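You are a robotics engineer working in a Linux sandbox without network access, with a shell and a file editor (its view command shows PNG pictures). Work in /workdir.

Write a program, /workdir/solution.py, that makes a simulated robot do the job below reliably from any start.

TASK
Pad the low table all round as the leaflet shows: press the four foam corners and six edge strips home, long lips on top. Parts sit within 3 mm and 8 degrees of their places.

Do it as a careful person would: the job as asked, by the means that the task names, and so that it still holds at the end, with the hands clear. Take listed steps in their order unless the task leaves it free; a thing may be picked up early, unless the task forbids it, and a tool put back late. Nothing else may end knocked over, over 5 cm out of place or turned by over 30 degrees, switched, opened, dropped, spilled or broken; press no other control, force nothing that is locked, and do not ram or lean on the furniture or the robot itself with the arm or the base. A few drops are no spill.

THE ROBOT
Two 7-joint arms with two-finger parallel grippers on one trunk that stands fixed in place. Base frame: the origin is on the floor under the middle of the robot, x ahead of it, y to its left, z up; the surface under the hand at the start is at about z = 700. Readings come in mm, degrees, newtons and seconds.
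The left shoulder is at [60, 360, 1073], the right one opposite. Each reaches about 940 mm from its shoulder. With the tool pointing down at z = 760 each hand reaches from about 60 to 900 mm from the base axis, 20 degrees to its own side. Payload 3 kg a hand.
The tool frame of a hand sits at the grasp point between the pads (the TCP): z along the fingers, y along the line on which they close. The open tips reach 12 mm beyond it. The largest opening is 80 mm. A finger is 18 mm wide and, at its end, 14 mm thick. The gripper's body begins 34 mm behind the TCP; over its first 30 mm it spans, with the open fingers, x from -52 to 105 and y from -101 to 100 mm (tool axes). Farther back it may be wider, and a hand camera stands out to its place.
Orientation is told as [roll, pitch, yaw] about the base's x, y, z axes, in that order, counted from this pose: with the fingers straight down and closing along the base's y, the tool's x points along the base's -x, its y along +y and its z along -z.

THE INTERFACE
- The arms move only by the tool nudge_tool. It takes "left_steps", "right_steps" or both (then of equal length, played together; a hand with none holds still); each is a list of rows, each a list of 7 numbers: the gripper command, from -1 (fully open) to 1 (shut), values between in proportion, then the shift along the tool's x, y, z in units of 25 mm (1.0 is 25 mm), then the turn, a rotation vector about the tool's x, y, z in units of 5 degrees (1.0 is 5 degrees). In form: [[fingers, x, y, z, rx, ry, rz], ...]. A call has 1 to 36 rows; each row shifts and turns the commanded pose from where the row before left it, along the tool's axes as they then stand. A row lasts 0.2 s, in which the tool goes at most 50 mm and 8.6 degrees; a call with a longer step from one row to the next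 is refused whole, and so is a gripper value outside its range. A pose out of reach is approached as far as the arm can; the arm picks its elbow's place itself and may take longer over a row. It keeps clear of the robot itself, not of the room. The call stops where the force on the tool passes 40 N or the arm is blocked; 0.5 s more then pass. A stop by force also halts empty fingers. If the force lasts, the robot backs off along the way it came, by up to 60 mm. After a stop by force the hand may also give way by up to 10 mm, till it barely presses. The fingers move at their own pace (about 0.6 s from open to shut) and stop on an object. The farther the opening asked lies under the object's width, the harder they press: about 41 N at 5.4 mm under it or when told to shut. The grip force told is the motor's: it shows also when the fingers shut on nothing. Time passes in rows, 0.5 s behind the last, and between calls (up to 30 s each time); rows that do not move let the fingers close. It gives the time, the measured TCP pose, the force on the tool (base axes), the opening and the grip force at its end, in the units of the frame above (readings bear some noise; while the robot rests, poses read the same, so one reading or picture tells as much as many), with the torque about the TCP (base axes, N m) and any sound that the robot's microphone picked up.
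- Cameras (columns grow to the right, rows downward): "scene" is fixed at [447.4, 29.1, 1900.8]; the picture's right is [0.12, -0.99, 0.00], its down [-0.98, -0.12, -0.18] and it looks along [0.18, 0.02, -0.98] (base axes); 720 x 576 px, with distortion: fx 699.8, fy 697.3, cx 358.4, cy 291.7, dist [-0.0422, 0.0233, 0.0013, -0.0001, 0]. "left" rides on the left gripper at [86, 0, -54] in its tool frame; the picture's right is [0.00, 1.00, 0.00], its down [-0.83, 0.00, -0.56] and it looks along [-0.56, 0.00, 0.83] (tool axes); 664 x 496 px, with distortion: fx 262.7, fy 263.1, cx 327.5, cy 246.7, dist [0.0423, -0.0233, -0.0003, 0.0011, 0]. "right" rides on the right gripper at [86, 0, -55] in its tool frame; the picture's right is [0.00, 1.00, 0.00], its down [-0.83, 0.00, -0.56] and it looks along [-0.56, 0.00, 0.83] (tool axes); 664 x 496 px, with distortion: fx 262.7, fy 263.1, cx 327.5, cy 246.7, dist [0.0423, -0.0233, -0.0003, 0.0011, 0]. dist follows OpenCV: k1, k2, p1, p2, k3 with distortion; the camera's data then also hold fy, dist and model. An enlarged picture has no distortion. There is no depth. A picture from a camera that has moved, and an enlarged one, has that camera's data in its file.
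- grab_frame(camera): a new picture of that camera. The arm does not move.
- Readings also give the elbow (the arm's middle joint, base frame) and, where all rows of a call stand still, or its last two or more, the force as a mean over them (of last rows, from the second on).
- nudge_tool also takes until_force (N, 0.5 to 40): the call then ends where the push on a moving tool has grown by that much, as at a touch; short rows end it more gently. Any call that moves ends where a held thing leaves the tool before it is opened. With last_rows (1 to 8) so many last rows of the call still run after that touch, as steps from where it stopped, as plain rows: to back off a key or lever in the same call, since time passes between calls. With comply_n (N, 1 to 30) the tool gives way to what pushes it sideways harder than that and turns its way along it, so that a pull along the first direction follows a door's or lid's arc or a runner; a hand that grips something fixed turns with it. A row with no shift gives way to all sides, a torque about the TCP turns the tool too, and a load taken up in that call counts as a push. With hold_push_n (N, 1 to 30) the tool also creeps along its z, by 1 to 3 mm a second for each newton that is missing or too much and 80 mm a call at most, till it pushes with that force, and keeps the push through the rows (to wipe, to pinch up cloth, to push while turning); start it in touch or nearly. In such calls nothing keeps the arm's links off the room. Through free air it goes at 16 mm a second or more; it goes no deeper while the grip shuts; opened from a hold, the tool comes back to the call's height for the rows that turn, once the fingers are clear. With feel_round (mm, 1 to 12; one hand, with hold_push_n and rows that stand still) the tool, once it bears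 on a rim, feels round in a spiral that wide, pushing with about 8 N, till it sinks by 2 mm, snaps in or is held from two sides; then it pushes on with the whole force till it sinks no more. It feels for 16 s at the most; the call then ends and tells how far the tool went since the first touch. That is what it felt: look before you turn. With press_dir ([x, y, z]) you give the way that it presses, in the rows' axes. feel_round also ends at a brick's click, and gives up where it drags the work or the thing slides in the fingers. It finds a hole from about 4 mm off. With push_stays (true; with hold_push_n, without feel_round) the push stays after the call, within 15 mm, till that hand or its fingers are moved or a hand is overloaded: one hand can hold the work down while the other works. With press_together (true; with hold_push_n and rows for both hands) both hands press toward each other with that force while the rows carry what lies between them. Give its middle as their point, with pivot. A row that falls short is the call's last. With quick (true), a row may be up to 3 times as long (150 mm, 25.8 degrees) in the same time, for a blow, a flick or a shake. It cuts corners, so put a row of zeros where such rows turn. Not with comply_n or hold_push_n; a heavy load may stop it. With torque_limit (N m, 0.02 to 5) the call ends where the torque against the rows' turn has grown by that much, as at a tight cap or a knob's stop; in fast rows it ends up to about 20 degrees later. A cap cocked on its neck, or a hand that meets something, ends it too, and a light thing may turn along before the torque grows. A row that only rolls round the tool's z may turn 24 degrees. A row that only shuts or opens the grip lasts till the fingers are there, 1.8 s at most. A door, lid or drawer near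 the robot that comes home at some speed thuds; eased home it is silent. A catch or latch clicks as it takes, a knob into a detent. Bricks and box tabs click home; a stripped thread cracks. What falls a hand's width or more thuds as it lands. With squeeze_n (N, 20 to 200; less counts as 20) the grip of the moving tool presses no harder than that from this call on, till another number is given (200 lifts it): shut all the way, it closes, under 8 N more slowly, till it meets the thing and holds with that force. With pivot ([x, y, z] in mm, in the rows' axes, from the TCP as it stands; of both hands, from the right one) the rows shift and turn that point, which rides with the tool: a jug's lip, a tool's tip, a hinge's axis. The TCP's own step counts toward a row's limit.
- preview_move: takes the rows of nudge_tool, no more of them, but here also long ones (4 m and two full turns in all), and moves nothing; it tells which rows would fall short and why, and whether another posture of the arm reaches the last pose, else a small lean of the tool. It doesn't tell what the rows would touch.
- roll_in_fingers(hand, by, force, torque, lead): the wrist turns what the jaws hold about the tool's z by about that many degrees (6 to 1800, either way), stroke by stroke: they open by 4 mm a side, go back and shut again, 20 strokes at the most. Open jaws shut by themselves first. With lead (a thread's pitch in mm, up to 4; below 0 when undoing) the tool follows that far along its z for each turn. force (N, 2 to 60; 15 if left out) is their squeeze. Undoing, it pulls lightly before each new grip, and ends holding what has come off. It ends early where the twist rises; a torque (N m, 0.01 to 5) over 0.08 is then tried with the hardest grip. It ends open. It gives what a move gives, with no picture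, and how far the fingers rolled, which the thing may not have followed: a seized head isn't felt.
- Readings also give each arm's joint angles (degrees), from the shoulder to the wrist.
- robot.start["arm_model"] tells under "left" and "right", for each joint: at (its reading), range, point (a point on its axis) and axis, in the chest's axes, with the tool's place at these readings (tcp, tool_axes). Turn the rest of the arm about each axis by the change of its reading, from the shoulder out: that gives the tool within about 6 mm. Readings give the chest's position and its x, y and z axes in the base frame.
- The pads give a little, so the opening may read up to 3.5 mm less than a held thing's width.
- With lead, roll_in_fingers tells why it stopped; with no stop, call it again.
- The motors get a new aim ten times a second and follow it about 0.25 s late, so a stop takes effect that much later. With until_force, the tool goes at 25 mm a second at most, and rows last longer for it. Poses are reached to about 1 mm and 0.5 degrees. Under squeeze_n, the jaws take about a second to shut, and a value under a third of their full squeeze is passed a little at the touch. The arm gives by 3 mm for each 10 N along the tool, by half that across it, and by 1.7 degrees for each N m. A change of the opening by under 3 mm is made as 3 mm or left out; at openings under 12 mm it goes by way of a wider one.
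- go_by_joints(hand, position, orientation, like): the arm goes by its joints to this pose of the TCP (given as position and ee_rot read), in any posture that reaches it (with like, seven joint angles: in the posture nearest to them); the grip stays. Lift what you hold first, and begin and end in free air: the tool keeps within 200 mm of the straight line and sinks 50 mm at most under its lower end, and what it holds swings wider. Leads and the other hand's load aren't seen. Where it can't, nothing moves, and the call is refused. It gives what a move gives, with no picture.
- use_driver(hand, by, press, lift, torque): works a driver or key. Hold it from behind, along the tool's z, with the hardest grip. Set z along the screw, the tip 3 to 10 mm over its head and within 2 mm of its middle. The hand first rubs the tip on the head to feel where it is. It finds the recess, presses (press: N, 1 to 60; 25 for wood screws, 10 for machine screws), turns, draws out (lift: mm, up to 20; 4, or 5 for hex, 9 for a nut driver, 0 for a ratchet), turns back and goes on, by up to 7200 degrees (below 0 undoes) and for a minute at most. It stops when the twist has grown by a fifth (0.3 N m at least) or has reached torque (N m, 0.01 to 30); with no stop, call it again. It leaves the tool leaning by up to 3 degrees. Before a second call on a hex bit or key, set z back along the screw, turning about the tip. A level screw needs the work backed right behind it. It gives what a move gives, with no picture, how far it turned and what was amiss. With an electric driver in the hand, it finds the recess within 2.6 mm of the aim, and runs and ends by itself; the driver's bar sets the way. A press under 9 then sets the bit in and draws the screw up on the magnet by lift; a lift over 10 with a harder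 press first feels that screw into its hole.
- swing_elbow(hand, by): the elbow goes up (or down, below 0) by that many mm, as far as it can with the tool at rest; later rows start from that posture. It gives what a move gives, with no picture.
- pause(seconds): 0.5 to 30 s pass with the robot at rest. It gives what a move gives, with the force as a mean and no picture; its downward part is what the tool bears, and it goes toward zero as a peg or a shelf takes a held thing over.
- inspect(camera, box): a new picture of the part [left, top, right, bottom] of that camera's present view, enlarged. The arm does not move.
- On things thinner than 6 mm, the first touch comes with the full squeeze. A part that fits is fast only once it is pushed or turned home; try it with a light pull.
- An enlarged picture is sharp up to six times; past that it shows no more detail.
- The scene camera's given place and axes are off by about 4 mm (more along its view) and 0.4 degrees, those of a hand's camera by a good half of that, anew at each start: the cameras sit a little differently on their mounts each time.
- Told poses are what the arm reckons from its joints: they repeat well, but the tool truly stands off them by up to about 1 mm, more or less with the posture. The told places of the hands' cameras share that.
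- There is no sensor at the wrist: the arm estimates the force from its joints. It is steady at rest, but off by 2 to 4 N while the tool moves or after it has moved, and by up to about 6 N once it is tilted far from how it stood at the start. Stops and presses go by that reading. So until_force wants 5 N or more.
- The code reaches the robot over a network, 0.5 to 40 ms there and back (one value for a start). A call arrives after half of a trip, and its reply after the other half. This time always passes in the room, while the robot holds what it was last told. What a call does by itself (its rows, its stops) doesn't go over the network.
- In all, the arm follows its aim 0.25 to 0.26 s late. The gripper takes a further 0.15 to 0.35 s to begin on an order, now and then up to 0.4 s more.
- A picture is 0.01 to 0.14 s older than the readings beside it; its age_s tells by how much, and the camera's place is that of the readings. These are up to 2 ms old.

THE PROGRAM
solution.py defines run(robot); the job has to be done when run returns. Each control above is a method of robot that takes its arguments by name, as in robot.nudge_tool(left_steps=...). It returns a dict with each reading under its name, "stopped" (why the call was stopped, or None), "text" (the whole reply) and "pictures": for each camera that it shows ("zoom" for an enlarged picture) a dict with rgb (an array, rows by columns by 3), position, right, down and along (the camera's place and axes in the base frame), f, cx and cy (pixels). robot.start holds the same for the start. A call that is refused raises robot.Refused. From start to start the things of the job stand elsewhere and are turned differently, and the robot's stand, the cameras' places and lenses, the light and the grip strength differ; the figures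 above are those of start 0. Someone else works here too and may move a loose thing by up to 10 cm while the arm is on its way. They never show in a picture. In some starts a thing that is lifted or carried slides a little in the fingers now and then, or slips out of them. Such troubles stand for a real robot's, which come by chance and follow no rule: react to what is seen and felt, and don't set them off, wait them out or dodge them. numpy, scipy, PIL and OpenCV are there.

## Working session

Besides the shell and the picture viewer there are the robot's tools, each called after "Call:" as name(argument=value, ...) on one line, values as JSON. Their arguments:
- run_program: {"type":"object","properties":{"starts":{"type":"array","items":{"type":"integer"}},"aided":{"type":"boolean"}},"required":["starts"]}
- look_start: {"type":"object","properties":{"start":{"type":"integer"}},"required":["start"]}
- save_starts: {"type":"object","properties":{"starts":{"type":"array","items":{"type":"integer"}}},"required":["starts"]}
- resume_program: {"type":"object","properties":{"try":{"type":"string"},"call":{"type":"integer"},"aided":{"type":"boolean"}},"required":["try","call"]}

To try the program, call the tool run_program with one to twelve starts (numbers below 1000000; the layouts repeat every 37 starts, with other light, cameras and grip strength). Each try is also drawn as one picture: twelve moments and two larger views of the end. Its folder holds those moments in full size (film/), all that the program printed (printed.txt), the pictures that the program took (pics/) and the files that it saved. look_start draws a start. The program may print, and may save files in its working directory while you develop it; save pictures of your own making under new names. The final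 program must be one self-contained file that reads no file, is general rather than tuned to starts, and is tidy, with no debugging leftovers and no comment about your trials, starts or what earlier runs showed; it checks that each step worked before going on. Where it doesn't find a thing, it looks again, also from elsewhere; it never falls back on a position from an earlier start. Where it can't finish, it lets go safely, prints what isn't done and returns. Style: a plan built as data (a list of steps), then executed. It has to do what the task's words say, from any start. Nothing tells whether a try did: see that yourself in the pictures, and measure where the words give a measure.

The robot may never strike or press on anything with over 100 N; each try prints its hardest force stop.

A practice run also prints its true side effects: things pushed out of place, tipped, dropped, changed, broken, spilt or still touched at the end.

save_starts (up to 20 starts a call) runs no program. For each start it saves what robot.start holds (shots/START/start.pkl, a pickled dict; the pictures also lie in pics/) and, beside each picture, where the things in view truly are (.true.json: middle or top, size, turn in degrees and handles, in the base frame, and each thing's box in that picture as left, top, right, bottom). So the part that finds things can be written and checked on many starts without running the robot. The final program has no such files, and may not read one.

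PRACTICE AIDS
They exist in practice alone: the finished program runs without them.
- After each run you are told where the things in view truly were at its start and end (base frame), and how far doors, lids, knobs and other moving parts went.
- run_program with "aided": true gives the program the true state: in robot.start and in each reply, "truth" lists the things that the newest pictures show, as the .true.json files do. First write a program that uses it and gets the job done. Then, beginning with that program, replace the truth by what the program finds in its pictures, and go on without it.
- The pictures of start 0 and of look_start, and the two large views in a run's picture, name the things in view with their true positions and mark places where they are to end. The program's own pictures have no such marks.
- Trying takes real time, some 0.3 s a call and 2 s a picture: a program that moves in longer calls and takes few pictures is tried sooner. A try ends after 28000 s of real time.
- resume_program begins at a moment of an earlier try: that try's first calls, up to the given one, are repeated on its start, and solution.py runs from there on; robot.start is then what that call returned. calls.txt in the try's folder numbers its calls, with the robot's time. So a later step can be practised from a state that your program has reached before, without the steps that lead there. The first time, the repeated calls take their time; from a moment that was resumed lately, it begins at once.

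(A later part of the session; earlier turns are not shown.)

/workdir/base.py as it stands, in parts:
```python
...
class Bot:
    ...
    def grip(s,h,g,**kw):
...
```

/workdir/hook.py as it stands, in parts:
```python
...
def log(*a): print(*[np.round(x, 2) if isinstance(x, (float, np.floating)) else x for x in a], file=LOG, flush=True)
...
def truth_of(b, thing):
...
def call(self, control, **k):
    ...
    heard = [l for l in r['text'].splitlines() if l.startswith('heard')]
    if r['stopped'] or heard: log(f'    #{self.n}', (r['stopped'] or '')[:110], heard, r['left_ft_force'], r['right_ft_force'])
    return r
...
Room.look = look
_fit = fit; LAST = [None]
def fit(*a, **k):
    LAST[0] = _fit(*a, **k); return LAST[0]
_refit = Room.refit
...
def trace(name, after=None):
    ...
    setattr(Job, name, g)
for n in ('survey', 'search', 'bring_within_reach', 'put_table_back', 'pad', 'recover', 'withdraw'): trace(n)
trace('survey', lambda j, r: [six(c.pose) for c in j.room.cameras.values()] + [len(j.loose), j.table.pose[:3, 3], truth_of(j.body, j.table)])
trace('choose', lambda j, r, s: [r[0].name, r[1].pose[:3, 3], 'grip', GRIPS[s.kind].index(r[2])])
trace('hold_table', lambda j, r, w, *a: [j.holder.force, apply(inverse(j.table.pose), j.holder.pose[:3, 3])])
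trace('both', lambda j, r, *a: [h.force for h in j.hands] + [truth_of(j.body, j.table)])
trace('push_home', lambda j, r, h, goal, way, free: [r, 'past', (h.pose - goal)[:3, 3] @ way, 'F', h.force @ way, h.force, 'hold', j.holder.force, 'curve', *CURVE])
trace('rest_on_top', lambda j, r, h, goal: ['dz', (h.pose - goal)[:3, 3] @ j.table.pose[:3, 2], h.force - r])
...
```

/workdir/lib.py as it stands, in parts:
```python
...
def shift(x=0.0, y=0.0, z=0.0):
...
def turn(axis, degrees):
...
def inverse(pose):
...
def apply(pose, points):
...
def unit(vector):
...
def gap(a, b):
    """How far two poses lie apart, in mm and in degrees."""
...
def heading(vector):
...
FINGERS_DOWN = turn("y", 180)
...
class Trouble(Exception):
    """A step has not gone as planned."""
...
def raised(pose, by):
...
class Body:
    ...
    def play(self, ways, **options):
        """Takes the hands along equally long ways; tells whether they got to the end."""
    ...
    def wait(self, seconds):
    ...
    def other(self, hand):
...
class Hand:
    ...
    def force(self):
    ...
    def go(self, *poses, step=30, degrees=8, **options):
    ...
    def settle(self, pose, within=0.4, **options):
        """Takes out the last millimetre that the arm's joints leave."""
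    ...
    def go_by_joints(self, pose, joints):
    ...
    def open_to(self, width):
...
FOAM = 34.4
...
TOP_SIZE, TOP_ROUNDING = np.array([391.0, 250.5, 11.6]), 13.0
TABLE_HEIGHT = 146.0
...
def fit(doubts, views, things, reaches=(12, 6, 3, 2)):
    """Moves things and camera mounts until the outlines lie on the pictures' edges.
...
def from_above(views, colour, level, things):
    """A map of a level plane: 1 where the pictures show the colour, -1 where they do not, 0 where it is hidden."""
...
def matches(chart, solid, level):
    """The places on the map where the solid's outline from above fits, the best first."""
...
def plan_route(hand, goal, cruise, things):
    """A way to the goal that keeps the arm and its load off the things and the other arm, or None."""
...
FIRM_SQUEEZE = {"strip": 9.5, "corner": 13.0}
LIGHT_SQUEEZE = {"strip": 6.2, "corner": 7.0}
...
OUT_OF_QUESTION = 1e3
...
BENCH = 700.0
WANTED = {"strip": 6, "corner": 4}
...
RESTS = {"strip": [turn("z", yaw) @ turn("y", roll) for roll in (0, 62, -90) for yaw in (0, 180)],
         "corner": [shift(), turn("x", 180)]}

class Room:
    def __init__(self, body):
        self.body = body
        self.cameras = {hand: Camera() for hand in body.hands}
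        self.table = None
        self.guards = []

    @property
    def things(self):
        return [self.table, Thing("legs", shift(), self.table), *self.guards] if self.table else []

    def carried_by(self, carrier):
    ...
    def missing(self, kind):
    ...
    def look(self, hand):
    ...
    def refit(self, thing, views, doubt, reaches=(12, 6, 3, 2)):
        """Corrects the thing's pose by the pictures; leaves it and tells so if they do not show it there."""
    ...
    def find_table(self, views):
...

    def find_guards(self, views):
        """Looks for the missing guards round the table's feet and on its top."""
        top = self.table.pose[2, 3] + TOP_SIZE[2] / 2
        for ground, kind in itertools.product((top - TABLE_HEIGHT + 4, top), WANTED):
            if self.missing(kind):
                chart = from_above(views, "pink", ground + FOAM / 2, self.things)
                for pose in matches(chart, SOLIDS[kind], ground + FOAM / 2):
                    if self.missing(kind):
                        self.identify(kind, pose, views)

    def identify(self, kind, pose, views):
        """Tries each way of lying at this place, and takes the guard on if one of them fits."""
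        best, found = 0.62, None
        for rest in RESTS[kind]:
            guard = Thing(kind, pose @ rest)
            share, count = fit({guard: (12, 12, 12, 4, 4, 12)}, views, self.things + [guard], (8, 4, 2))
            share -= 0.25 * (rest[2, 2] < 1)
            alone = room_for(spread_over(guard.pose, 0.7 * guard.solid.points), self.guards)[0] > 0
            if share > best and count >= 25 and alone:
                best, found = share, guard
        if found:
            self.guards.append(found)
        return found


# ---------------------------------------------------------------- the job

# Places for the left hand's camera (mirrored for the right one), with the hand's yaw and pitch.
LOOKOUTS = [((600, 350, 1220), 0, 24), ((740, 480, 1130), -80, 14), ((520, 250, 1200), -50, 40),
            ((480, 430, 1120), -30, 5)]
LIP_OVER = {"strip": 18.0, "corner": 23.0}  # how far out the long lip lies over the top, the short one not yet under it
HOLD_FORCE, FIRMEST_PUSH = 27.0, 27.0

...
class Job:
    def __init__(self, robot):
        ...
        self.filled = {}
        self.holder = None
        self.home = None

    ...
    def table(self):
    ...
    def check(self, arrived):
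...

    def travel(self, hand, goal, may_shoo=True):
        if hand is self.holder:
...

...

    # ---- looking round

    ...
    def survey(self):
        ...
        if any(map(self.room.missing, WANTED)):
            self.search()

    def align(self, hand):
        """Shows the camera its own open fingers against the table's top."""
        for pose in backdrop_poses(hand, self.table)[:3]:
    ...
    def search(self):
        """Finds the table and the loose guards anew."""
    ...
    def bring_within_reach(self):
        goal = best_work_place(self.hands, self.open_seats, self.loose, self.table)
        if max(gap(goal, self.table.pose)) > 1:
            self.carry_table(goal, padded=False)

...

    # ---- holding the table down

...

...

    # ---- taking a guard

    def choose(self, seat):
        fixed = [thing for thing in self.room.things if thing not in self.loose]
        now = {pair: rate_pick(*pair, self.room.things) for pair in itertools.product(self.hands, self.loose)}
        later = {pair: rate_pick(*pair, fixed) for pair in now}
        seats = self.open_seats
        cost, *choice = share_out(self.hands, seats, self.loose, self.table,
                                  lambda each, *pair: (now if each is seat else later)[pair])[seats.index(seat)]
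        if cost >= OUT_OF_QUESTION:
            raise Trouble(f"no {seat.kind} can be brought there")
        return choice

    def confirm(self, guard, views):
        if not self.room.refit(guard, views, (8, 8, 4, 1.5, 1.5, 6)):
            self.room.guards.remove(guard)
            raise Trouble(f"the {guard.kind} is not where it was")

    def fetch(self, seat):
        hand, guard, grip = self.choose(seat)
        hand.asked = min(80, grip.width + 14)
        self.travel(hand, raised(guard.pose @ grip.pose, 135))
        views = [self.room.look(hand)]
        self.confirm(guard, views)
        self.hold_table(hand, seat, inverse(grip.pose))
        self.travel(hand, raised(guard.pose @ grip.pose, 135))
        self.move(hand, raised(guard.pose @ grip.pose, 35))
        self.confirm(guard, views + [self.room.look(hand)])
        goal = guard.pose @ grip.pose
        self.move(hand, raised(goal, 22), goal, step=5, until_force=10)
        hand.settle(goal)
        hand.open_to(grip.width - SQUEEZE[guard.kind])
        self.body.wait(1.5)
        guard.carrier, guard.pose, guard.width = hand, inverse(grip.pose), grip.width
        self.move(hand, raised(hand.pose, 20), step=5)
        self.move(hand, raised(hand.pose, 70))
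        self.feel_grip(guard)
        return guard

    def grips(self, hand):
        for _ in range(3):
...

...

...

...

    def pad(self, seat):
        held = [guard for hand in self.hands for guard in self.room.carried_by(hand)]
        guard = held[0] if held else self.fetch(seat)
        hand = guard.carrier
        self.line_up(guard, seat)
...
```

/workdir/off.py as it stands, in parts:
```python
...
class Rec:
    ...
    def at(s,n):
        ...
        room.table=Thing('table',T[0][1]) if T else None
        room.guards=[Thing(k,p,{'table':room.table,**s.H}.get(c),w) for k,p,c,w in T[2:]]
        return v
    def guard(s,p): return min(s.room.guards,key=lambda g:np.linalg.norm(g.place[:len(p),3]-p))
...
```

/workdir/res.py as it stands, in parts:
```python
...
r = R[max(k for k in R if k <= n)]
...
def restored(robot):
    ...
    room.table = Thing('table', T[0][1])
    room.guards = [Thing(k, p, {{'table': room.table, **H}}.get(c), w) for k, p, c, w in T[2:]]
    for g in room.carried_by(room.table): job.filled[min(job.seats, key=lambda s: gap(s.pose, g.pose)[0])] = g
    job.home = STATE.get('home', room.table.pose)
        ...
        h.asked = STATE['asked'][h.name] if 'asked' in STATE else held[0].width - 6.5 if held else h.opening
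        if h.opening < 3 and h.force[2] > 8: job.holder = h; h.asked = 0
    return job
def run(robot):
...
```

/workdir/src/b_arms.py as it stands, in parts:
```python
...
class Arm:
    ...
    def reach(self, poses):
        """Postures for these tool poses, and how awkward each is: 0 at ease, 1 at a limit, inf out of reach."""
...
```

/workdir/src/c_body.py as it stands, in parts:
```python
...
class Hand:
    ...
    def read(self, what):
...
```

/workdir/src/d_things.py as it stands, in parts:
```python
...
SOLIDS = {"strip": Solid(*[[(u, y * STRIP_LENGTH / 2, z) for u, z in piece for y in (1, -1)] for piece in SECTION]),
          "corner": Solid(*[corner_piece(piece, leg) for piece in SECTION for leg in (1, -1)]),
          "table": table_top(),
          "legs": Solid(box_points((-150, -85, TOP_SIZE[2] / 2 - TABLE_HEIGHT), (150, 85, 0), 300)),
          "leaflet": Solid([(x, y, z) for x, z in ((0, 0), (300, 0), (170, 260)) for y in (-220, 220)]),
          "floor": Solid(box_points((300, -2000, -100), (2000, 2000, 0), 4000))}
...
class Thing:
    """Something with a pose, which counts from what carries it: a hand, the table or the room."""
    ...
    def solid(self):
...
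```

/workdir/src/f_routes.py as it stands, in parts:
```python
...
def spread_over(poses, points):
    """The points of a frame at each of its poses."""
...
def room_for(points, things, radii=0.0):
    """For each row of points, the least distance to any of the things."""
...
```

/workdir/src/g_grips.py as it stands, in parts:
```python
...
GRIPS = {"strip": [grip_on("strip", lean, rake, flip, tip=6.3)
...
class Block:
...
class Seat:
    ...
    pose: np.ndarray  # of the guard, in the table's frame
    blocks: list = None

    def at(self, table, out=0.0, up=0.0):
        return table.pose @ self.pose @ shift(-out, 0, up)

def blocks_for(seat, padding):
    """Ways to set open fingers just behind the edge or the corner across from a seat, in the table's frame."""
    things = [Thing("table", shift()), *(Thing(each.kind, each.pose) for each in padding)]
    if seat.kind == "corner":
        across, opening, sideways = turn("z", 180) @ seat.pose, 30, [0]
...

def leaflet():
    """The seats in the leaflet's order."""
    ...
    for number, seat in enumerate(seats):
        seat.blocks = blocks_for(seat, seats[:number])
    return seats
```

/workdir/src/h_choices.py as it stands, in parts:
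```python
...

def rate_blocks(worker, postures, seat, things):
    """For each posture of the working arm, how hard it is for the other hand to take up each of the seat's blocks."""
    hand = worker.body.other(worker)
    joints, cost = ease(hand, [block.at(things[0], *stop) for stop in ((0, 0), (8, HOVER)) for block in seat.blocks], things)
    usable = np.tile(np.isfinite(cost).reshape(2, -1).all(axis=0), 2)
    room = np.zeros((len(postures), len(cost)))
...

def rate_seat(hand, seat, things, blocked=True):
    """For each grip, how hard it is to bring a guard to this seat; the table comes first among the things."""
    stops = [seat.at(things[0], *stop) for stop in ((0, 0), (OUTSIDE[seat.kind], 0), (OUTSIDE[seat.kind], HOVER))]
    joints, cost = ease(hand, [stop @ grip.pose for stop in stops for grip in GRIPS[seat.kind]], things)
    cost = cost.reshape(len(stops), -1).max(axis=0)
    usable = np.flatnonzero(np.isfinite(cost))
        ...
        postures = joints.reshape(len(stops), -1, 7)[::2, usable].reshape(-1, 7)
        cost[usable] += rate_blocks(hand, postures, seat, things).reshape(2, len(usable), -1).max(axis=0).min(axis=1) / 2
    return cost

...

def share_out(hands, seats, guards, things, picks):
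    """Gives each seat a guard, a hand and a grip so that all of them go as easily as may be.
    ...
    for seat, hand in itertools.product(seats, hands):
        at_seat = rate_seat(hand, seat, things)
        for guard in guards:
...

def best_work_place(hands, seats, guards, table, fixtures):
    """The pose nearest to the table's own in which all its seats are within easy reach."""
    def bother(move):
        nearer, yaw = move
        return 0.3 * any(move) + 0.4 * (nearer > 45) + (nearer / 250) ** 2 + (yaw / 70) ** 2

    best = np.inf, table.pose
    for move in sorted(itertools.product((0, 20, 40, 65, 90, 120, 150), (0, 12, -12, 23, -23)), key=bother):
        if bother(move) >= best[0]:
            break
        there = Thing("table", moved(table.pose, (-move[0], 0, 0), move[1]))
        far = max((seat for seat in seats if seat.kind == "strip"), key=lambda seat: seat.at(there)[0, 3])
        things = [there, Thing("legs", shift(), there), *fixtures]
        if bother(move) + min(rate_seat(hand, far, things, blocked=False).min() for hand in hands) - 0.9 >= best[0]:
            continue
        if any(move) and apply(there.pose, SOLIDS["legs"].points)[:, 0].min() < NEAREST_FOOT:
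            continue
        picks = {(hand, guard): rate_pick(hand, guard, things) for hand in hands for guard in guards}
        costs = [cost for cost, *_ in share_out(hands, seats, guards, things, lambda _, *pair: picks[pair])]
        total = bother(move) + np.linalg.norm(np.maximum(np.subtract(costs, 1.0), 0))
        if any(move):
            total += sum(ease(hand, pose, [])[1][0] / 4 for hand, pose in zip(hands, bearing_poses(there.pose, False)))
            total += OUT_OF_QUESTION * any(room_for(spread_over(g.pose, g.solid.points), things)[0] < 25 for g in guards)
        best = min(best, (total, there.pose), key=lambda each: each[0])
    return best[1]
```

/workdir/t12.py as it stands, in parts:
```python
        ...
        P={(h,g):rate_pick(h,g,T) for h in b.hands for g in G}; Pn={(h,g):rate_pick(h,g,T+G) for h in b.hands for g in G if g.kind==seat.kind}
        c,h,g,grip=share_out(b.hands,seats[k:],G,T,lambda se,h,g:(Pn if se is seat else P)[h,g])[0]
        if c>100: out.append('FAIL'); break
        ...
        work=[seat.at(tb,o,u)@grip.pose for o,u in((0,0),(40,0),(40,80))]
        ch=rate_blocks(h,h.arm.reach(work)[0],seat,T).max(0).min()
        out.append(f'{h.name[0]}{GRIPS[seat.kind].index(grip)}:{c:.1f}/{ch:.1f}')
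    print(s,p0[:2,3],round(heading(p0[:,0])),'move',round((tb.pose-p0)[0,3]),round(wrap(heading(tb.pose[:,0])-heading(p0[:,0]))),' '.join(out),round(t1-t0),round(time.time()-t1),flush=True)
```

```bash
cd /workdir; python3 - <<'E'
def sub(f,a,b,n=1):
    s=open(f).read(); assert a in s,(f,a); open(f,'w').write(s.replace(a,b,n))
f='src/g_grips.py'
sub(f,'''    blocks: list = None

''','''    earlier: list = None
    blocks: list = None

''')
sub(f,'''def blocks_for(seat, padding):''','''def table_with(table, seats):
    """The table and its legs, with guards on these seats."""
    return [table, Thing("legs", shift(), table), *(Thing(seat.kind, seat.pose, table) for seat in seats)]


def blocks_for(seat):''')
sub(f,'''    things = [Thing("table", shift()), *(Thing(each.kind, each.pose) for each in padding)]
''','''    things = table_with(Thing("table", shift()), seat.earlier)
''')
sub(f,'''        seat.blocks = blocks_for(seat, seats[:number])
''','''        seat.earlier = seats[:number]
        seat.blocks = blocks_for(seat)
''')
f='src/h_choices.py'
sub(f,'''def rate_blocks(worker, postures, seat, things):''','''def rate_blocks(worker, postures, seat, table, others):''')
sub(f,'''    joints, cost = ease(hand, [block.at(things[0], *stop) for stop in ((0, 0), (8, HOVER)) for block in seat.blocks], things)
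''','''    poses = [block.at(table, *stop) for stop in ((0, 0), (8, HOVER)) for block in seat.blocks]
    joints, cost = ease(hand, poses, table_with(table, seat.earlier) + others)
''')
sub(f,'''def rate_seat(hand, seat, things, blocked=True):
    """For each grip, how hard it is to bring a guard to this seat; the table comes first among the things."""
    stops = [seat.at(things[0], *stop) for stop in ((0, 0), (OUTSIDE[seat.kind], 0), (OUTSIDE[seat.kind], HOVER))]
    joints, cost = ease(hand, [stop @ grip.pose for stop in stops for grip in GRIPS[seat.kind]], things)
''','''def rate_seat(hand, seat, table, others, blocked=True):
    """For each grip, how hard it is to bring a guard to this seat while the other hand backs the table up."""
    stops = [seat.at(table, *stop) for stop in ((0, 0), (OUTSIDE[seat.kind], 0), (OUTSIDE[seat.kind], HOVER))]
    poses = [stop @ grip.pose for stop in stops for grip in GRIPS[seat.kind]]
    joints, cost = ease(hand, poses, table_with(table, seat.earlier) + others)
''')
sub(f,'''        cost[usable] += rate_blocks(hand, postures, seat, things).reshape(2, len(usable), -1).max(axis=0).min(axis=1) / 2
''','''        blocks = rate_blocks(hand, postures, seat, table, others).reshape(2, len(usable), -1)
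        cost[usable] += blocks.max(axis=0).min(axis=1) / 2
''')
sub(f,'def share_out(hands, seats, guards, things, picks):','def share_out(hands, seats, guards, table, others, picks):')
sub(f,'at_seat = rate_seat(hand, seat, things)','at_seat = rate_seat(hand, seat, table, others)')
sub(f,'things = [there, Thing("legs", shift(), there), *fixtures]','things = table_with(there, seats[-1].earlier) + fixtures')
sub(f,'rate_seat(hand, far, things, blocked=False)','rate_seat(hand, far, there, fixtures, blocked=False)')
sub(f,'share_out(hands, seats, guards, things, lambda','share_out(hands, seats, guards, there, fixtures, lambda')
sub('t12.py','G,T,lambda','G,tb,F,lambda'); sub('t12.py','seat,T).max','seat,tb,F).max')
E
./mk.sh hook.py; export OMP_NUM_THREADS=1 OPENBLAS_NUM_THREADS=1; (timeout 560 python3 t12.py 30 10 $(seq 1 2 29) > /tmp/a.txt 2>&1 &  timeout 560 python3 t12.py 33 31 32 34 35 12 16 18 20 24 26 28 14 2 > /tmp/b.txt 2>&1; wait); cat /tmp/a.txt /tmp/b.txt
```

```text
[12, 12, 60, 60, 12, 12, 36, 60, 60, 60]
30 [669. 262.] -179 move -120 23 r14:5.5/4.6 l4:0.0/0.0 l9:1.2/0.0 l4:1.2/0.5 r8:0.3/0.0 FAIL 18 7
10 [650. 153.] -8 move -120 0 r7:0.6/1.3 r8:0.8/0.0 r10:0.0/0.0 r10:0.2/0.2 l4:0.0/0.0 l13:3.0/0.0 l5:2.7/3.3 r21:2.9/0.1 l10:0.0/0.0 l18:1.7/0.0 13 9
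1 [583.  67.] 8 move -40 12 r3:0.8/0.6 r4:0.5/0.0 r11:0.5/0.0 r11:0.5/0.2 l4:0.2/0.3 l0:1.4/0.8 l2:1.1/0.1 r10:0.5/0.0 l3:0.2/0.0 l11:0.8/0.0 14 11
3 [652.  85.] -175 move -90 0 l3:1.4/0.3 l4:0.1/0.1 l2:0.5/0.0 l12:1.5/0.0 r4:0.4/0.0 r3:0.7/1.1 r10:0.1/0.1 l5:2.0/0.2 r2:0.3/0.1 r11:0.7/0.0 16 11
5 [660.  80.] -90 move -120 0 r6:1.4/0.0 l3:0.8/0.0 r2:0.4/0.4 r10:1.2/2.3 r7:0.4/0.9 l4:0.1/0.3 r2:0.3/0.0 l10:0.1/0.0 l2:0.9/0.4 l2:1.0/1.9 34 11
7 [609. -53.] -18 move -65 0 r6:1.1/0.2 r3:1.0/0.3 r2:0.5/0.0 r10:0.6/0.0 l0:0.8/0.9 l3:0.3/0.0 r3:0.8/0.1 l11:0.5/0.0 l10:0.2/0.0 l10:0.3/0.3 24 11
9 [617.  47.] -173 move -65 12 l0:1.0/0.4 l4:0.1/0.2 l1:0.7/0.0 l10:0.1/0.0 r4:0.5/0.0 r3:0.8/0.8 r2:0.6/0.0 l2:0.9/0.1 r11:0.4/0.2 r11:0.3/0.0 13 12
11 [557.  68.] -173 move 0 12 l0:1.3/0.7 l4:0.1/0.2 l9:0.5/0.0 l3:0.2/0.0 r4:0.4/0.0 r3:1.1/0.9 r10:0.5/0.0 l2:1.3/0.1 r11:0.5/0.3 r11:0.3/0.0 10 11
13 [577.  43.] 171 move -40 23 l0:1.1/0.2 l4:0.2/0.3 l9:0.5/0.0 l10:0.1/0.0 r4:0.7/0.0 r3:0.6/0.9 r10:0.6/0.0 l2:0.9/0.1 r11:0.5/0.3 r11:0.3/0.0 18 12
15 [637. -66.] -180 move -90 -12 l3:0.3/0.0 l0:0.6/0.7 l10:0.4/0.2 l10:0.2/0.0 r3:1.4/0.5 r6:1.2/0.4 l11:0.3/0.0 r3:1.2/0.0 r0:0.6/0.0 r11:0.1/0.0 16 10
17 [637.  66.] -171 move -90 23 r11:0.5/0.4 l4:0.1/0.1 l2:1.1/0.0 l11:1.0/0.0 r7:0.3/0.0 l0:0.9/1.9 r2:0.8/0.0 l10:0.2/0.2 r11:0.9/0.4 r19:1.8/0.0 20 12
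19 [556.  26.] 160 move -20 0 l3:0.6/0.0 l0:0.3/0.2 l10:0.1/0.1 l10:0.0/0.0 r3:0.4/0.2 r7:0.4/0.8 l13:1.7/0.0 r3:1.5/0.6 r8:0.5/0.0 r10:0.1/0.0 16 11
21 [606.   1.] 179 move -65 -23 l3:0.7/0.0 l0:0.4/0.2 l10:0.3/0.1 l10:0.2/0.0 r3:0.6/0.6 r7:0.3/0.6 l13:1.7/0.0 r3:0.8/0.5 r8:0.5/0.0 r10:0.1/0.0 18 11
23 [660.  30.] -90 move -90 0 r6:1.4/0.0 l3:0.4/0.0 l9:0.6/0.3 r2:1.1/1.7 r7:0.2/0.4 l4:0.1/0.3 r13:0.8/0.0 l4:1.1/0.0 r3:1.4/0.6 l2:1.1/1.9 34 11
25 [661.  76.] 150 move -90 -23 l4:0.0/0.0 r3:1.3/0.6 l2:0.2/0.0 l10:0.2/0.0 l0:1.3/0.8 r6:1.0/0.0 l12:1.3/0.0 r3:0.8/0.5 r8:0.4/0.1 r13:0.8/0.0 25 10
27 [626. 193.] -5 move -90 0 r3:0.8/1.4 r8:0.4/0.0 r10:0.0/0.0 r10:0.1/0.3 l4:0.0/0.0 l13:3.9/0.3 l5:3.1/inf r13:1.4/1.1 l2:0.4/0.0 l10:0.2/0.0 19 9
29 [608. 128.] -92 move -40 12 r6:1.0/0.0 l3:0.9/0.0 r2:0.3/0.2 r10:0.5/0.8 r7:0.5/0.9 l4:0.0/0.0 r2:0.4/0.0 l12:0.8/0.0 l2:0.8/0.2 l4:1.8/1.9 27 10
[12, 12, 60, 60, 12, 12, 36, 60, 60, 60]
33 [629. -70.] 174 move -90 0 l3:0.4/0.0 l4:0.5/0.8 l3:0.4/0.2 l3:0.2/0.0 r10:2.5/0.2 r7:0.2/0.4 l11:0.1/0.0 r4:1.8/0.0 r0:0.7/0.0 r11:0.1/0.0 18 11
31 [655. 149.] -168 move -90 -12 l9:2.4/0.6 l4:0.0/0.0 l10:0.1/0.0 l2:0.4/0.0 r4:0.3/0.0 r3:0.9/1.3 r13:1.0/0.3 l7:2.9/1.4 r10:0.1/0.1 r10:0.1/0.0 22 11
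32 [692. 174.] -11 move -150 12 r3:0.9/1.3 r8:0.4/0.0 r10:0.0/0.0 r10:0.2/0.3 l4:0.0/0.0 l13:3.8/0.8 l2:1.7/2.8 r13:1.0/0.1 l10:0.0/0.0 l10:0.3/0.0 14 10
34 [668.  37.] -3 move -120 23 r3:0.5/0.4 r11:0.9/0.0 r2:0.6/0.0 r3:0.7/0.2 l4:0.2/0.4 l0:1.0/0.6 l2:0.8/0.1 r10:0.7/0.0 l10:0.0/0.0 l11:0.6/0.0 14 13
35 [710.  80.] -90 move -150 0 r6:1.3/0.0 l3:0.6/0.0 r2:0.5/0.5 r13:1.6/0.5 r7:0.3/0.7 l4:0.1/0.2 r2:0.3/0.0 l10:0.0/0.0 l2:1.2/0.3 l13:1.8/1.7 19 11
12 [605. 126.] -9 move -40 12 r3:0.8/0.9 r4:0.4/0.0 r10:0.1/0.0 r10:0.3/0.1 l4:0.0/0.1 l9:2.7/0.8 l7:2.3/0.5 r10:0.8/1.5 l10:0.0/0.0 l10:0.2/0.0 18 11
16 [560.  87.] -16 move 0 -23 r3:0.4/0.2 r15:1.4/0.2 r10:0.1/0.0 r10:0.2/0.1 l0:1.1/1.7 l4:0.3/0.0 r3:1.1/0.7 l14:2.4/0.0 l10:0.0/0.0 l10:0.0/0.0 14 10
18 [594.  46.] 14 move -40 12 r3:1.1/0.3 r11:0.6/0.0 r3:0.6/0.0 r3:0.8/0.2 l4:0.2/0.3 l0:1.5/1.8 l2:0.5/0.1 r2:0.8/0.0 l10:0.0/0.0 l11:0.7/0.0 16 11
20 [688.  24.] 98 move -120 23 l4:0.0/0.0 r3:0.4/0.4 l2:0.7/0.0 l2:0.6/0.0 l0:0.8/0.4 r11:0.4/0.0 l10:1.2/0.0 r3:0.5/0.2 r8:0.5/0.1 r10:1.0/0.1 20 10
24 [652.  20.] -168 move -120 -12 l3:1.1/0.0 l4:0.2/0.4 l3:0.4/0.0 l2:0.4/0.0 r4:1.0/0.0 r7:0.5/1.0 r10:0.3/0.1 l7:2.4/0.1 r11:0.3/0.1 r11:0.1/0.0 18 11
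26 [532. 159.] -179 move 0 0 FAIL 6 2
28 [570.  72.] 85 move -40 12 l4:0.1/0.2 r7:0.4/0.7 l2:0.3/0.6 l2:0.9/0.2 l3:1.1/0.0 r6:1.4/0.0 l10:0.2/0.0 r3:0.6/0.1 r10:0.1/0.2 r10:0.3/0.2 27 13
14 [710. -20.] -90 move -150 0 r10:1.6/0.0 l3:0.4/0.0 l9:0.5/0.2 r2:0.9/1.4 r7:0.2/0.4 l4:0.2/0.5 r11:0.1/0.0 l2:0.8/0.0 r3:1.0/1.5 l2:0.9/0.9 17 12
2 [678.  41.] 91 move -120 0 l0:0.4/0.2 r8:0.7/0.3 l2:0.8/1.6 r3:1.1/0.5 l3:0.5/0.0 r4:0.5/0.0 l12:0.8/0.0 r2:0.4/0.0 r8:0.5/0.2 l3:0.9/1.2 26 13
```

```bash
cd /workdir; python3 - <<'E'
def sub(f,a,b,n=1):
    s=open(f).read(); assert a in s,(f,a); open(f,'w').write(s.replace(a,b,n))
f='src/g_grips.py'
s=open(f).read()
a=s.index('def blocks_for'); b=s.index('def leaflet')
s=s[:a]+'''def blocks_for(seat):
    """Ways to set the fingers just behind the edge, or astride the corner, across from a seat."""
    things = table_with(Thing("table", shift()), seat.earlier)
    if seat.kind == "corner":
        across = turn("z", 180) @ seat.pose
        options = itertools.product([30], [0], range(-24, 37, 12), [0], (0, 180))
    else:
        across = seat.pose @ shift(-2 * seat.pose[:3, 3] @ seat.pose[:3, 0]) @ turn("z", 180)
        options = [*itertools.product([50], (0, -35, 35), (-20, -5, 10, 25), [0], (0, 180)),
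                   *itertools.product([0], [0], [10], range(-30, 31, 15), (90, -90))]
    blocks = []
    for opening, aside, lean, rake, yaw in options:
        finger = [(x, opening / 2 + y, z) for x in (-9, 9) for z in range(-20, 13) for y in (0, max(14, 9.2 - 0.8 * z))]
        fingers = np.array([finger, np.multiply(finger, (1, -1, 1))])
        pose = across @ shift(-60, aside, -1) @ turn("y", -lean) @ turn("x", rake) @ turn("z", yaw) @ FINGERS_DOWN
        for _ in range(8):
            room = room_for(apply(pose, fingers), things) - 1.2
            pose = shift(*room.min() * across[:3, 0]) @ pose
        if room.max() < 1 or not opening:
            cost = (lean / 30) ** 2 + (rake / 35) ** 2 + (aside / 45) ** 2 + 0.4 * (not opening)
            blocks.append(Block(pose, -across[:3, 0], opening, cost))
    return blocks


'''+s[b:]
open(f,'w').write(s)
f='src/h_choices.py'
s=open(f).read()
a=s.index('def best_work_place')
s=s[:a]+'''def best_work_place(hands, seats, guards, table, fixtures):
    """The pose nearest to the table's own in which all its seats are within easy reach."""
    def bother(move):
        length, yaw = np.hypot(*move[:2]), move[2]
        return 0.3 * any(move) + 0.4 * (length > 45) + (length / 250) ** 2 + (yaw / 70) ** 2

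    sides = [guard.pose[1, 3] for guard in guards]
    off_centre = 0.4 * (min(sides) + max(sides)) - table.pose[1, 3]
    moves = itertools.product((0, -35, -65, -95, -125, -155), {0, off_centre * (abs(off_centre) > 25)}, (0, 12, -12, 23, -23))
    best = np.inf, table.pose
    for move in sorted(moves, key=bother):
        if bother(move) >= best[0]:
            break
        there = Thing("table", moved(table.pose, (*move[:2], 0), move[2]))
        things = table_with(there, seats[-1].earlier) + fixtures
        total = bother(move)
        if any(move):
            crowded = any(room_for(spread_over(guard.pose, guard.solid.points), things)[0] < 25 for guard in guards)
            if crowded or apply(there.pose, SOLIDS["legs"].points)[:, 0].min() < NEAREST_FOOT:
                continue
            total += sum(ease(hand, pose, [])[1][0] / 4 for hand, pose in zip(hands, bearing_poses(there.pose, False)))
        far = max((seat for seat in seats if seat.kind == "strip"), key=lambda seat: seat.at(there)[0, 3])
        if total + min(rate_seat(hand, far, there, fixtures, blocked=False).min() for hand in hands) - 0.9 >= best[0]:
            continue
        picks = {(hand, guard): rate_pick(hand, guard, things) for hand in hands for guard in guards}
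        costs = [cost for cost, *_ in share_out(hands, seats, guards, there, fixtures, lambda _, *pair: picks[pair])]
        total += np.linalg.norm(np.maximum(np.subtract(costs, 1.0), 0))
        best = min(best, (total, there.pose), key=lambda each: each[0])
    return best[1]
'''
open(f,'w').write(s)
sub('t12.py',"round((tb.pose-p0)[0,3])","np.round((tb.pose-p0)[:2,3])")
E
./mk.sh hook.py; export OMP_NUM_THREADS=1 OPENBLAS_NUM_THREADS=1; (timeout 560 python3 t12.py 30 10 27 5 23 12 > /tmp/a.txt 2>&1 &  timeout 560 python3 t12.py 26 33 31 32 14 16 > /tmp/b.txt 2>&1; wait); cat /tmp/a.txt /tmp/b.txt
```

```text
[12, 12, 34, 34, 12, 12, 18, 34, 34, 34]
30 [669. 262.] -179 move [ -95. -124.] 0 l3:1.5/0.8 l4:0.0/0.0 l10:0.1/0.0 l10:0.0/0.0 r8:0.5/0.0 r3:0.9/1.1 r13:1.0/0.2 l7:3.2/1.1 r10:0.1/0.1 r10:0.2/0.0 39 12
10 [650. 153.] -8 move [-95.   0.] 12 r3:0.9/1.1 r4:0.5/0.0 r10:0.1/0.0 r10:0.3/0.2 l4:0.0/0.0 l13:3.5/1.0 l5:1.8/1.3 r21:2.9/0.0 l10:0.0/0.0 l18:1.9/0.0 13 10
27 [626. 193.] -5 move [-65. -95.] 12 r3:0.7/0.8 r4:0.6/0.0 r10:0.2/0.0 r2:0.3/0.1 l4:0.1/0.2 l9:2.5/0.6 l5:1.8/0.2 r10:0.1/0.0 l10:0.0/0.0 l10:0.3/0.0 26 10
5 [660.  80.] -90 move [-125.    0.] 0 r6:1.4/0.0 l3:0.8/0.0 r2:0.4/0.3 r10:1.1/2.1 r7:0.4/0.8 l4:0.2/0.3 r2:0.3/0.1 l10:0.1/0.0 l2:0.5/0.4 l2:1.3/2.6 30 9
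23 [660.  30.] -90 move [-95.   0.] 0 r6:1.4/0.0 l3:0.5/0.0 l9:0.5/0.2 r2:1.5/2.6 r7:0.2/0.5 l4:0.2/0.3 r13:0.8/0.1 l4:1.1/0.0 r3:1.3/0.7 l2:0.9/1.9 29 9
12 [605. 126.] -9 move [-35. -28.] 12 r3:0.6/0.7 r4:0.5/0.0 r10:0.2/0.0 r2:0.3/0.1 l4:0.1/0.1 l3:1.3/0.6 l7:2.9/0.6 r10:0.5/1.0 l10:0.0/0.0 l10:0.2/0.0 27 10
[12, 12, 34, 34, 12, 12, 18, 34, 34, 34]
26 [532. 159.] -179 move [   0. -101.] 12 l10:2.3/0.2 l4:0.2/0.3 l9:0.6/0.0 l10:0.0/0.0 r4:0.8/0.0 r3:0.6/1.0 r10:0.4/0.1 l2:0.7/0.1 r2:0.7/0.3 r2:0.4/0.0 11 12
33 [629. -70.] 174 move [-95.  48.] -12 l3:0.5/0.0 l0:0.4/0.4 l10:0.4/0.1 l10:0.3/0.0 r3:0.8/0.3 r7:0.3/0.6 l11:0.9/0.1 r3:0.8/0.2 r8:0.5/0.0 r2:0.2/0.0 28 12
31 [655. 149.] -168 move [-95. -51.] 23 r11:0.6/0.5 l4:0.0/0.0 l1:1.0/0.0 l11:0.2/0.0 r7:0.1/0.0 l0:0.9/2.0 r2:0.6/0.1 l2:0.3/0.0 r13:0.9/0.3 r11:0.8/0.0 36 10
32 [692. 174.] -11 move [-125.  -36.] 12 r3:0.8/0.9 r8:0.5/0.0 r10:0.0/0.0 r10:0.2/0.1 l4:0.0/0.0 l9:2.5/0.8 l7:2.8/1.4 r13:1.1/0.2 l10:0.0/0.0 l10:0.2/0.0 29 10
14 [710. -20.] -90 move [-155.    0.] 0 r10:1.6/0.0 l3:0.4/0.0 l9:0.4/0.1 r2:0.8/1.1 r7:0.2/0.4 l4:0.3/0.5 r11:0.1/0.1 l12:0.8/0.0 r3:0.8/1.4 l2:0.9/0.7 17 10
16 [560.  87.] -16 move [  0. -29.] 23 r3:0.5/0.6 r4:0.6/0.0 r2:0.3/0.0 r2:0.4/0.1 l4:0.2/0.4 l3:1.2/0.4 l7:2.2/0.1 r10:0.2/0.1 l10:0.0/0.0 l10:0.3/0.0 15 11
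```

```bash
cd /workdir; python3 - <<'E'
def sub(f,a,b,n=1):
    s=open(f).read(); assert a in s,(f,a); open(f,'w').write(s.replace(a,b,n))
def cut(f,a,b,new):
    s=open(f).read(); i=s.index(a); j=s.index(b,i) if b else len(s); open(f,'w').write(s[:i]+new+s[j:])
f='src/i_room.py'
cut(f,'RESTS = ','\n\nclass Room','''RESTS = {kind: [turn("z", yaw) @ turn("y", roll) for roll in rolls for yaw in (0, 180)]
         for kind, rolls in (("strip", (0, 62, -90)), ("corner", (0, 180)))}
''')
sub(f,'''        self.guards = []

''','''        self.guards = []
        self.fixtures = []

''')
sub(f,'*self.guards] if self.table','*self.fixtures, *self.guards] if self.table')
cut(f,'    def find_guards',None,'''    def find_guards(self, views):
        """Looks for the missing guards round the table's feet and on its top."""
        top = self.table.pose[2, 3] + TOP_SIZE[2] / 2
        for ground, kind in itertools.product((top - TABLE_HEIGHT + 4, top), WANTED):
            if self.missing(kind):
                chart = from_above(views, "pink", ground + FOAM / 2, self.things)
                for pose in matches(chart, SOLIDS[kind], ground + FOAM / 2):
                    over_top = (np.abs(apply(inverse(self.table.pose), pose[:3, 3])[:2]) < TOP_SIZE[:2] / 2).all()
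                    if self.missing(kind) and (over_top or ground < top):
                        self.identify(kind, pose, views, 0.25)

    def identify(self, kind, pose, views, upright_bias):
        """Tries each way of lying at this place, and takes the guard on if one of them fits."""
        level = shift(*pose[:3, 3]) @ turn("z", heading(pose[:, 1]) - 90)
        best, found = 0.0, None
        for rest in RESTS[kind]:
            guard = Thing(kind, level @ rest)
            share, count = fit({guard: (12, 12, 12, 4, 4, 12)}, views, self.things + [guard], (8, 4, 2))
            alone = room_for(spread_over(guard.pose, 0.7 * guard.solid.points), self.guards)[0] > 0
            score = share + upright_bias * (rest[2, 2] > 0.99)
            if score > max(best, 0.62 + upright_bias) and count >= 25 and alone:
                best, found = score, guard
        if found:
            self.guards.append(found)
        return found

    def keep_off_leaflet(self):
        """The leaflet leans back from just behind the guards, between their two groups."""
        x, y, z = np.array([guard.pose[:3, 3] for guard in self.guards]).T
        self.fixtures = [Thing("leaflet", shift(x.max() + 80, (y.min() + y.max()) / 2, np.median(z) - FOAM / 2))]
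''')
f='src/j_job.py'
sub(f,'HOLD_FORCE, FIRMEST_PUSH = 27.0, 27.0','FIRMEST_PUSH = 30.0')
sub(f,'self.holder = None\n        self.home','self.block = None\n        self.home')
cut(f,'    def travel','    # ---- looking round','''    def try_travel(self, hand, goal):
        """Takes the hand to the goal if there is a free way, and tells whether there was."""
        cruise = self.table.pose[2, 3] + 95 if self.table else BENCH + 400
        way = plan_route(hand, goal, cruise, self.room.things)
        if way is not None:
            self.check(self.body.play({hand: way}))
        return way is not None

    def travel(self, hand, goal):
        for in_the_way in (self.body.other(hand), hand):
            if self.try_travel(hand, goal):
                return
            self.park(in_the_way)
        if not self.try_travel(hand, goal):
            raise Trouble(f"the {hand.name} hand has no free way")

    def park(self, hand):
        """Takes the hand out to its own side, with the elbow up."""
        side = hand.arm.side
        goal = shift(560, 500 * side, 1080) @ turn("z", -65 * side) @ FINGERS_DOWN
        if not self.try_travel(hand, goal):
            self.move(hand, raised(hand.pose, np.clip(goal[2, 3] - hand.pose[2, 3], 0, 180)))
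        joints = hand.arm.reach(goal)[0][0]
        if np.abs(hand.joints - joints).max() > np.radians(25):
            self.check(hand.go_by_joints(goal, joints))

''')
sub(f,'''            self.search()

    def align''','''            self.search()
        self.room.keep_off_leaflet()

    def align''')
sub(f,'self.loose, self.table)\n        if max(gap','self.loose, self.table, self.room.fixtures)\n        if max(gap')
cut(f,'    # ---- holding the table down',None,'''    # ---- taking a guard

    def choose(self, seat):
        fixed = [thing for thing in self.room.things if thing not in self.loose]
        now = {pair: rate_pick(*pair, self.room.things) for pair in itertools.product(self.hands, self.loose)}
        later = {pair: rate_pick(*pair, fixed) for pair in now}
        seats = self.open_seats
        cost, *choice = share_out(self.hands, seats, self.loose, self.table, self.room.fixtures,
                                  lambda each, *pair: (now if each is seat else later)[pair])[seats.index(seat)]
        if cost >= OUT_OF_QUESTION:
            raise Trouble(f"no {seat.kind} can be brought there")
        return choice

    def examine(self, hand, guard, grip):
        """Looks at the guard from beyond its end, where it shows how it lies; returns it as found, and the picture."""
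        above = raised(guard.pose @ grip.pose, 135)
        for beyond in (70, 35, 0) if guard.kind == "strip" else ():
            pose = shift(*beyond * unit(above[:3, 0] * (1, 1, 0))) @ above
            if ease(hand, pose, self.room.things)[1][0] < 0.7:
                above = pose
                break
        self.travel(hand, above)
        view = self.room.look(hand)
        self.room.guards.remove(guard)
        found = self.room.identify(guard.kind, guard.pose, [view], 0.04)
        if not found or gap(found.pose, guard.pose)[1] > 25:
            raise Trouble(f"the {guard.kind} does not lie as it seemed to")
        return found, view

    def fetch(self, seat):
        hand, guard, grip = self.choose(seat)
        hand.asked = min(80, grip.width + 14)
        guard, view = self.examine(hand, guard, grip)
        self.move(hand, raised(guard.pose @ grip.pose, 120), raised(guard.pose @ grip.pose, 35))
        if not self.room.refit(guard, [view, self.room.look(hand)], (8, 8, 4, 1.5, 1.5, 6)):
            self.room.guards.remove(guard)
            raise Trouble(f"the {guard.kind} is not where it was")
        goal = guard.pose @ grip.pose
        self.move(hand, raised(goal, 22), goal, step=5, until_force=10)
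        hand.settle(goal)
        hand.open_to(grip.width - FIRM_SQUEEZE[guard.kind])
        self.body.wait(1.5)
        guard.carrier, guard.pose, guard.width = hand, inverse(grip.pose), grip.width
        self.move(hand, raised(hand.pose, 20), step=5)
        self.move(hand, raised(hand.pose, 70))
        self.feel_grip(guard)
        return guard

    def grips(self, hand):
        for _ in range(3):
            if hand.read("gripper_force") > 0.7:
                return True
            self.body.wait(0.5)
        return False

    def feel_grip(self, guard):
        if not self.grips(guard.carrier):
            raise Trouble(f"the {guard.kind} is not in the fingers")

    def check_grip(self, guard, view):
        self.feel_grip(guard)
        self.room.refit(guard, [view], (3, 3, 3, 6, 6, 6), (20, 10, 5, 3, 2))

    # ---- pressing it on

    def aim(self, guard, seat, out, up):
        return seat.at(self.table, out, up) @ inverse(guard.pose)

    def take_places(self, guard, seat):
        """Brings the guard over its seat, and the other hand behind the table's opposite edge."""
        worker, backer, out = guard.carrier, self.body.other(guard.carrier), OUTSIDE[seat.kind]
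        work = worker.arm.reach([self.aim(guard, seat, *stop) for stop in ((0, 0), (out, 0), (out, HOVER))])[0]
        cost = rate_blocks(worker, work, seat, self.table, self.room.fixtures + self.loose).max(axis=0)
        if not np.isfinite(cost.min()):
            raise Trouble("there is no room to back the table up")
        block = seat.blocks[cost.argmin()]
        backer.asked = block.opening
        places = [(backer, block.at(self.table, 8, HOVER)), (worker, self.aim(guard, seat, out, HOVER))]
        for first, second in (places, places[::-1]):
            self.travel(*first)
            if self.try_travel(*second):
                break
            self.park(first[0])
        else:
            raise Trouble("the hands are in each other's way")
        views = [self.room.look(backer), self.room.look(worker)]
        self.check_grip(guard, views[1])
        self.follow_table(views, 20)
        self.block = backer, block
        self.move(backer, block.at(self.table, 8, 35))
        self.move(backer, block.at(self.table, 8), block.at(self.table, 2), step=5, until_force=10)
        backer.settle(block.at(self.table))
        return views[1]

    def stop_backing(self):
        (hand, block), self.block = self.block, None
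        self.move(hand, shift(*8 * self.table.pose[:3, :3] @ block.outward) @ hand.pose, step=4)
        self.move(hand, raised(hand.pose, HOVER))

    def follow_table(self, views, within):
        before = self.table.pose
        if not self.room.find_table(views) or gap(before, self.table.pose)[0] > within:
            raise Trouble("the table is not where it was")

    def line_up(self, guard, seat, view):
        """Brings the long lip over the table's top, correcting by a picture at each stop."""
        hand, out = guard.carrier, OUTSIDE[seat.kind]
        views, before = [view], self.table.pose
        for stop in ((out, 25), (out, 2.5), (out - 11, 2.5), (LIP_OVER[seat.kind], 2.5)):
            self.move(hand, self.aim(guard, seat, *stop), step=5 if stop[1] < 9 else 12, until_force=10)
            if stop[1] < 9:
                hand.settle(self.aim(guard, seat, *stop), until_force=10)
            else:
                hand.open_to(guard.width - LIGHT_SQUEEZE[guard.kind])
            views.append(self.room.look(hand))
            self.check_grip(guard, views[-1])
            self.table.pose = before
            if not self.room.refit(self.table, views, (4, 4, 1.5, 0.5, 0.5, 1.5)):
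                raise Trouble("the table has moved")

    def rest_on_top(self, hand, goal):
        """Lowers the long lip until it bears lightly on the table's top."""
        free, up = hand.force, self.table.pose[:3, 2]
        hand.go(goal, step=1, until_force=10)
        for _ in range(4):
            lacking = 4.0 - (hand.force - free) @ up
            if abs(lacking) < 2.2:
                break
            hand.go(shift(*-0.28 * lacking * up) @ hand.pose)
        return free

    def push_home(self, hand, goal, way, free):
        """Pushes to the goal and on until a snap is heard or the push is firm; tells whether it snapped."""
        self.body.sounds.clear()
        hand.go(shift(*((goal - hand.pose)[:3, 3] @ way - 9) * way) @ hand.pose, step=1.5, until_force=12)
        for _ in range(24):
            if self.snapped or (free - hand.force) @ way > FIRMEST_PUSH or (hand.pose - goal)[:3, 3] @ way > 10:
                break
            hand.go(shift(*1.5 * way) @ hand.pose, step=0.8)
        return self.snapped

    @property
    def snapped(self):
        return any("snap" in sound for sound in self.body.sounds)

    def pad(self, seat):
        for hand in self.hands:
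            if abs(np.degrees(hand.joints[2])) > 35:
                self.park(hand)
        held = [guard for hand in self.hands for guard in self.room.carried_by(hand)]
        guard = held[0] if held else self.fetch(seat)
        hand = guard.carrier
        view = self.take_places(guard, seat)
        way = seat.at(self.table)[:3, 0]
        try:
            self.line_up(guard, seat, view)
            free = self.rest_on_top(hand, self.aim(guard, seat, LIP_OVER[seat.kind], 0))
            if not self.push_home(hand, self.aim(guard, seat, 0, 0), way, free):
                raise Trouble(f"the {seat.kind} has not snapped on")
        except Trouble:
            hand.go(shift(*((self.aim(guard, seat, OUTSIDE[seat.kind], 0) - hand.pose)[:3, 3] @ way) * way) @ hand.pose, step=3)
            raise
        hand.open_to(guard.width + 12)
        guard.carrier, guard.pose = self.table, seat.pose
        self.filled[seat] = guard
        self.move(hand, raised(hand.pose, HOVER), step=15)
        self.stop_backing()
        self.follow_table([self.room.look(hand)], 25)

    # ---- ending a step that went wrong, and the job

    def recover(self):
        if self.block:
            self.stop_backing()
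        for hand in self.hands:
            if self.room.carried_by(hand) and not self.grips(hand):
                self.room.guards = [guard for guard in self.room.guards if guard.carrier is not hand]
        if self.table and any(map(self.room.missing, WANTED)):
            self.search()

    def withdraw(self):
        for hand in self.hands:
            self.park(hand)


def run(robot):
    job = Job(robot)
    plan = [("find the table and the guards", job.survey, ()),
            ("bring the table within reach", job.bring_within_reach, ()),
            *((f"press on {seat.name}", job.pad, (seat,)) for seat in job.seats),
            ("put the table back", job.put_table_back, ()),
            ("take the hands away", job.withdraw, ())]
    for number, (what, step, arguments) in enumerate(plan):
        for attempt in range(5):
            try:
                if attempt:
                    job.recover()
                step(*arguments)
                break
            except Trouble as trouble:
                print(f"{what}: {trouble}")
        else:
            print("Not done:", "; ".join(what for what, *_ in plan[number:]))
            return
''')
sub(f,'''    def pad(self, seat):
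''','''    def pad(self, seat):
        if seat in self.filled:
            return
''')
f='hook.py'
cut(f,"trace('hold_table'","trace('both'","trace('take_places', lambda j, r, g, s: ['block', s.blocks.index(j.block[1]), j.block[0].force, truth_of(j.body, j.table)])\ntrace('examine', lambda j, r, *a: [truth_of(j.body, r[0]), *SHARES[-len(RESTS[r[0].kind]):]])\n")
sub(f,"'hold', j.holder.force","'hold', j.block[0].force")
sub(f,"LAST[0] = _fit(*a, **k); return LAST[0]","LAST[0] = _fit(*a, **k); SHARES.append(LAST[0][0]); return LAST[0]")
sub(f,"LAST = [None]","LAST = [None]; SHARES = []")
sub(f,"'recover', 'withdraw')","'recover', 'withdraw', 'park')")
sub(f,"    if r['stopped'] or heard:","    if control == 'go_by_joints': log(f'    #{self.n} by joints', np.array(r[k['hand'] + '_joint angles']), r['time'])\n    if r['stopped'] or heard:")
sub('res.py',"        if h.opening < 3 and h.force[2] > 8: job.holder = h; h.asked = 0\n","")
sub('res.py',"    room.guards = [Thing(k, p, {{'table': room.table, **H}}.get(c), w) for k, p, c, w in T[2:]]\n","    room.guards = [Thing(k, p, {{'table': room.table, **H}}.get(c), w) for k, p, c, w in T[2:] if k != 'leaflet']\n    room.fixtures = [Thing(k, p) for k, p, c, w in T[2:] if k == 'leaflet']\n")
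sub('off.py',"for k,p,c,w in T[2:]]","for k,p,c,w in T[2:] if k!='leaflet']; room.fixtures=[Thing(k,p) for k,p,c,w in T[2:] if k=='leaflet']")
E
./mk.sh hook.py; python3 -m pyflakes lib.py 2>&1 | head
```

```text
python3.13: No module named pyflakes
```

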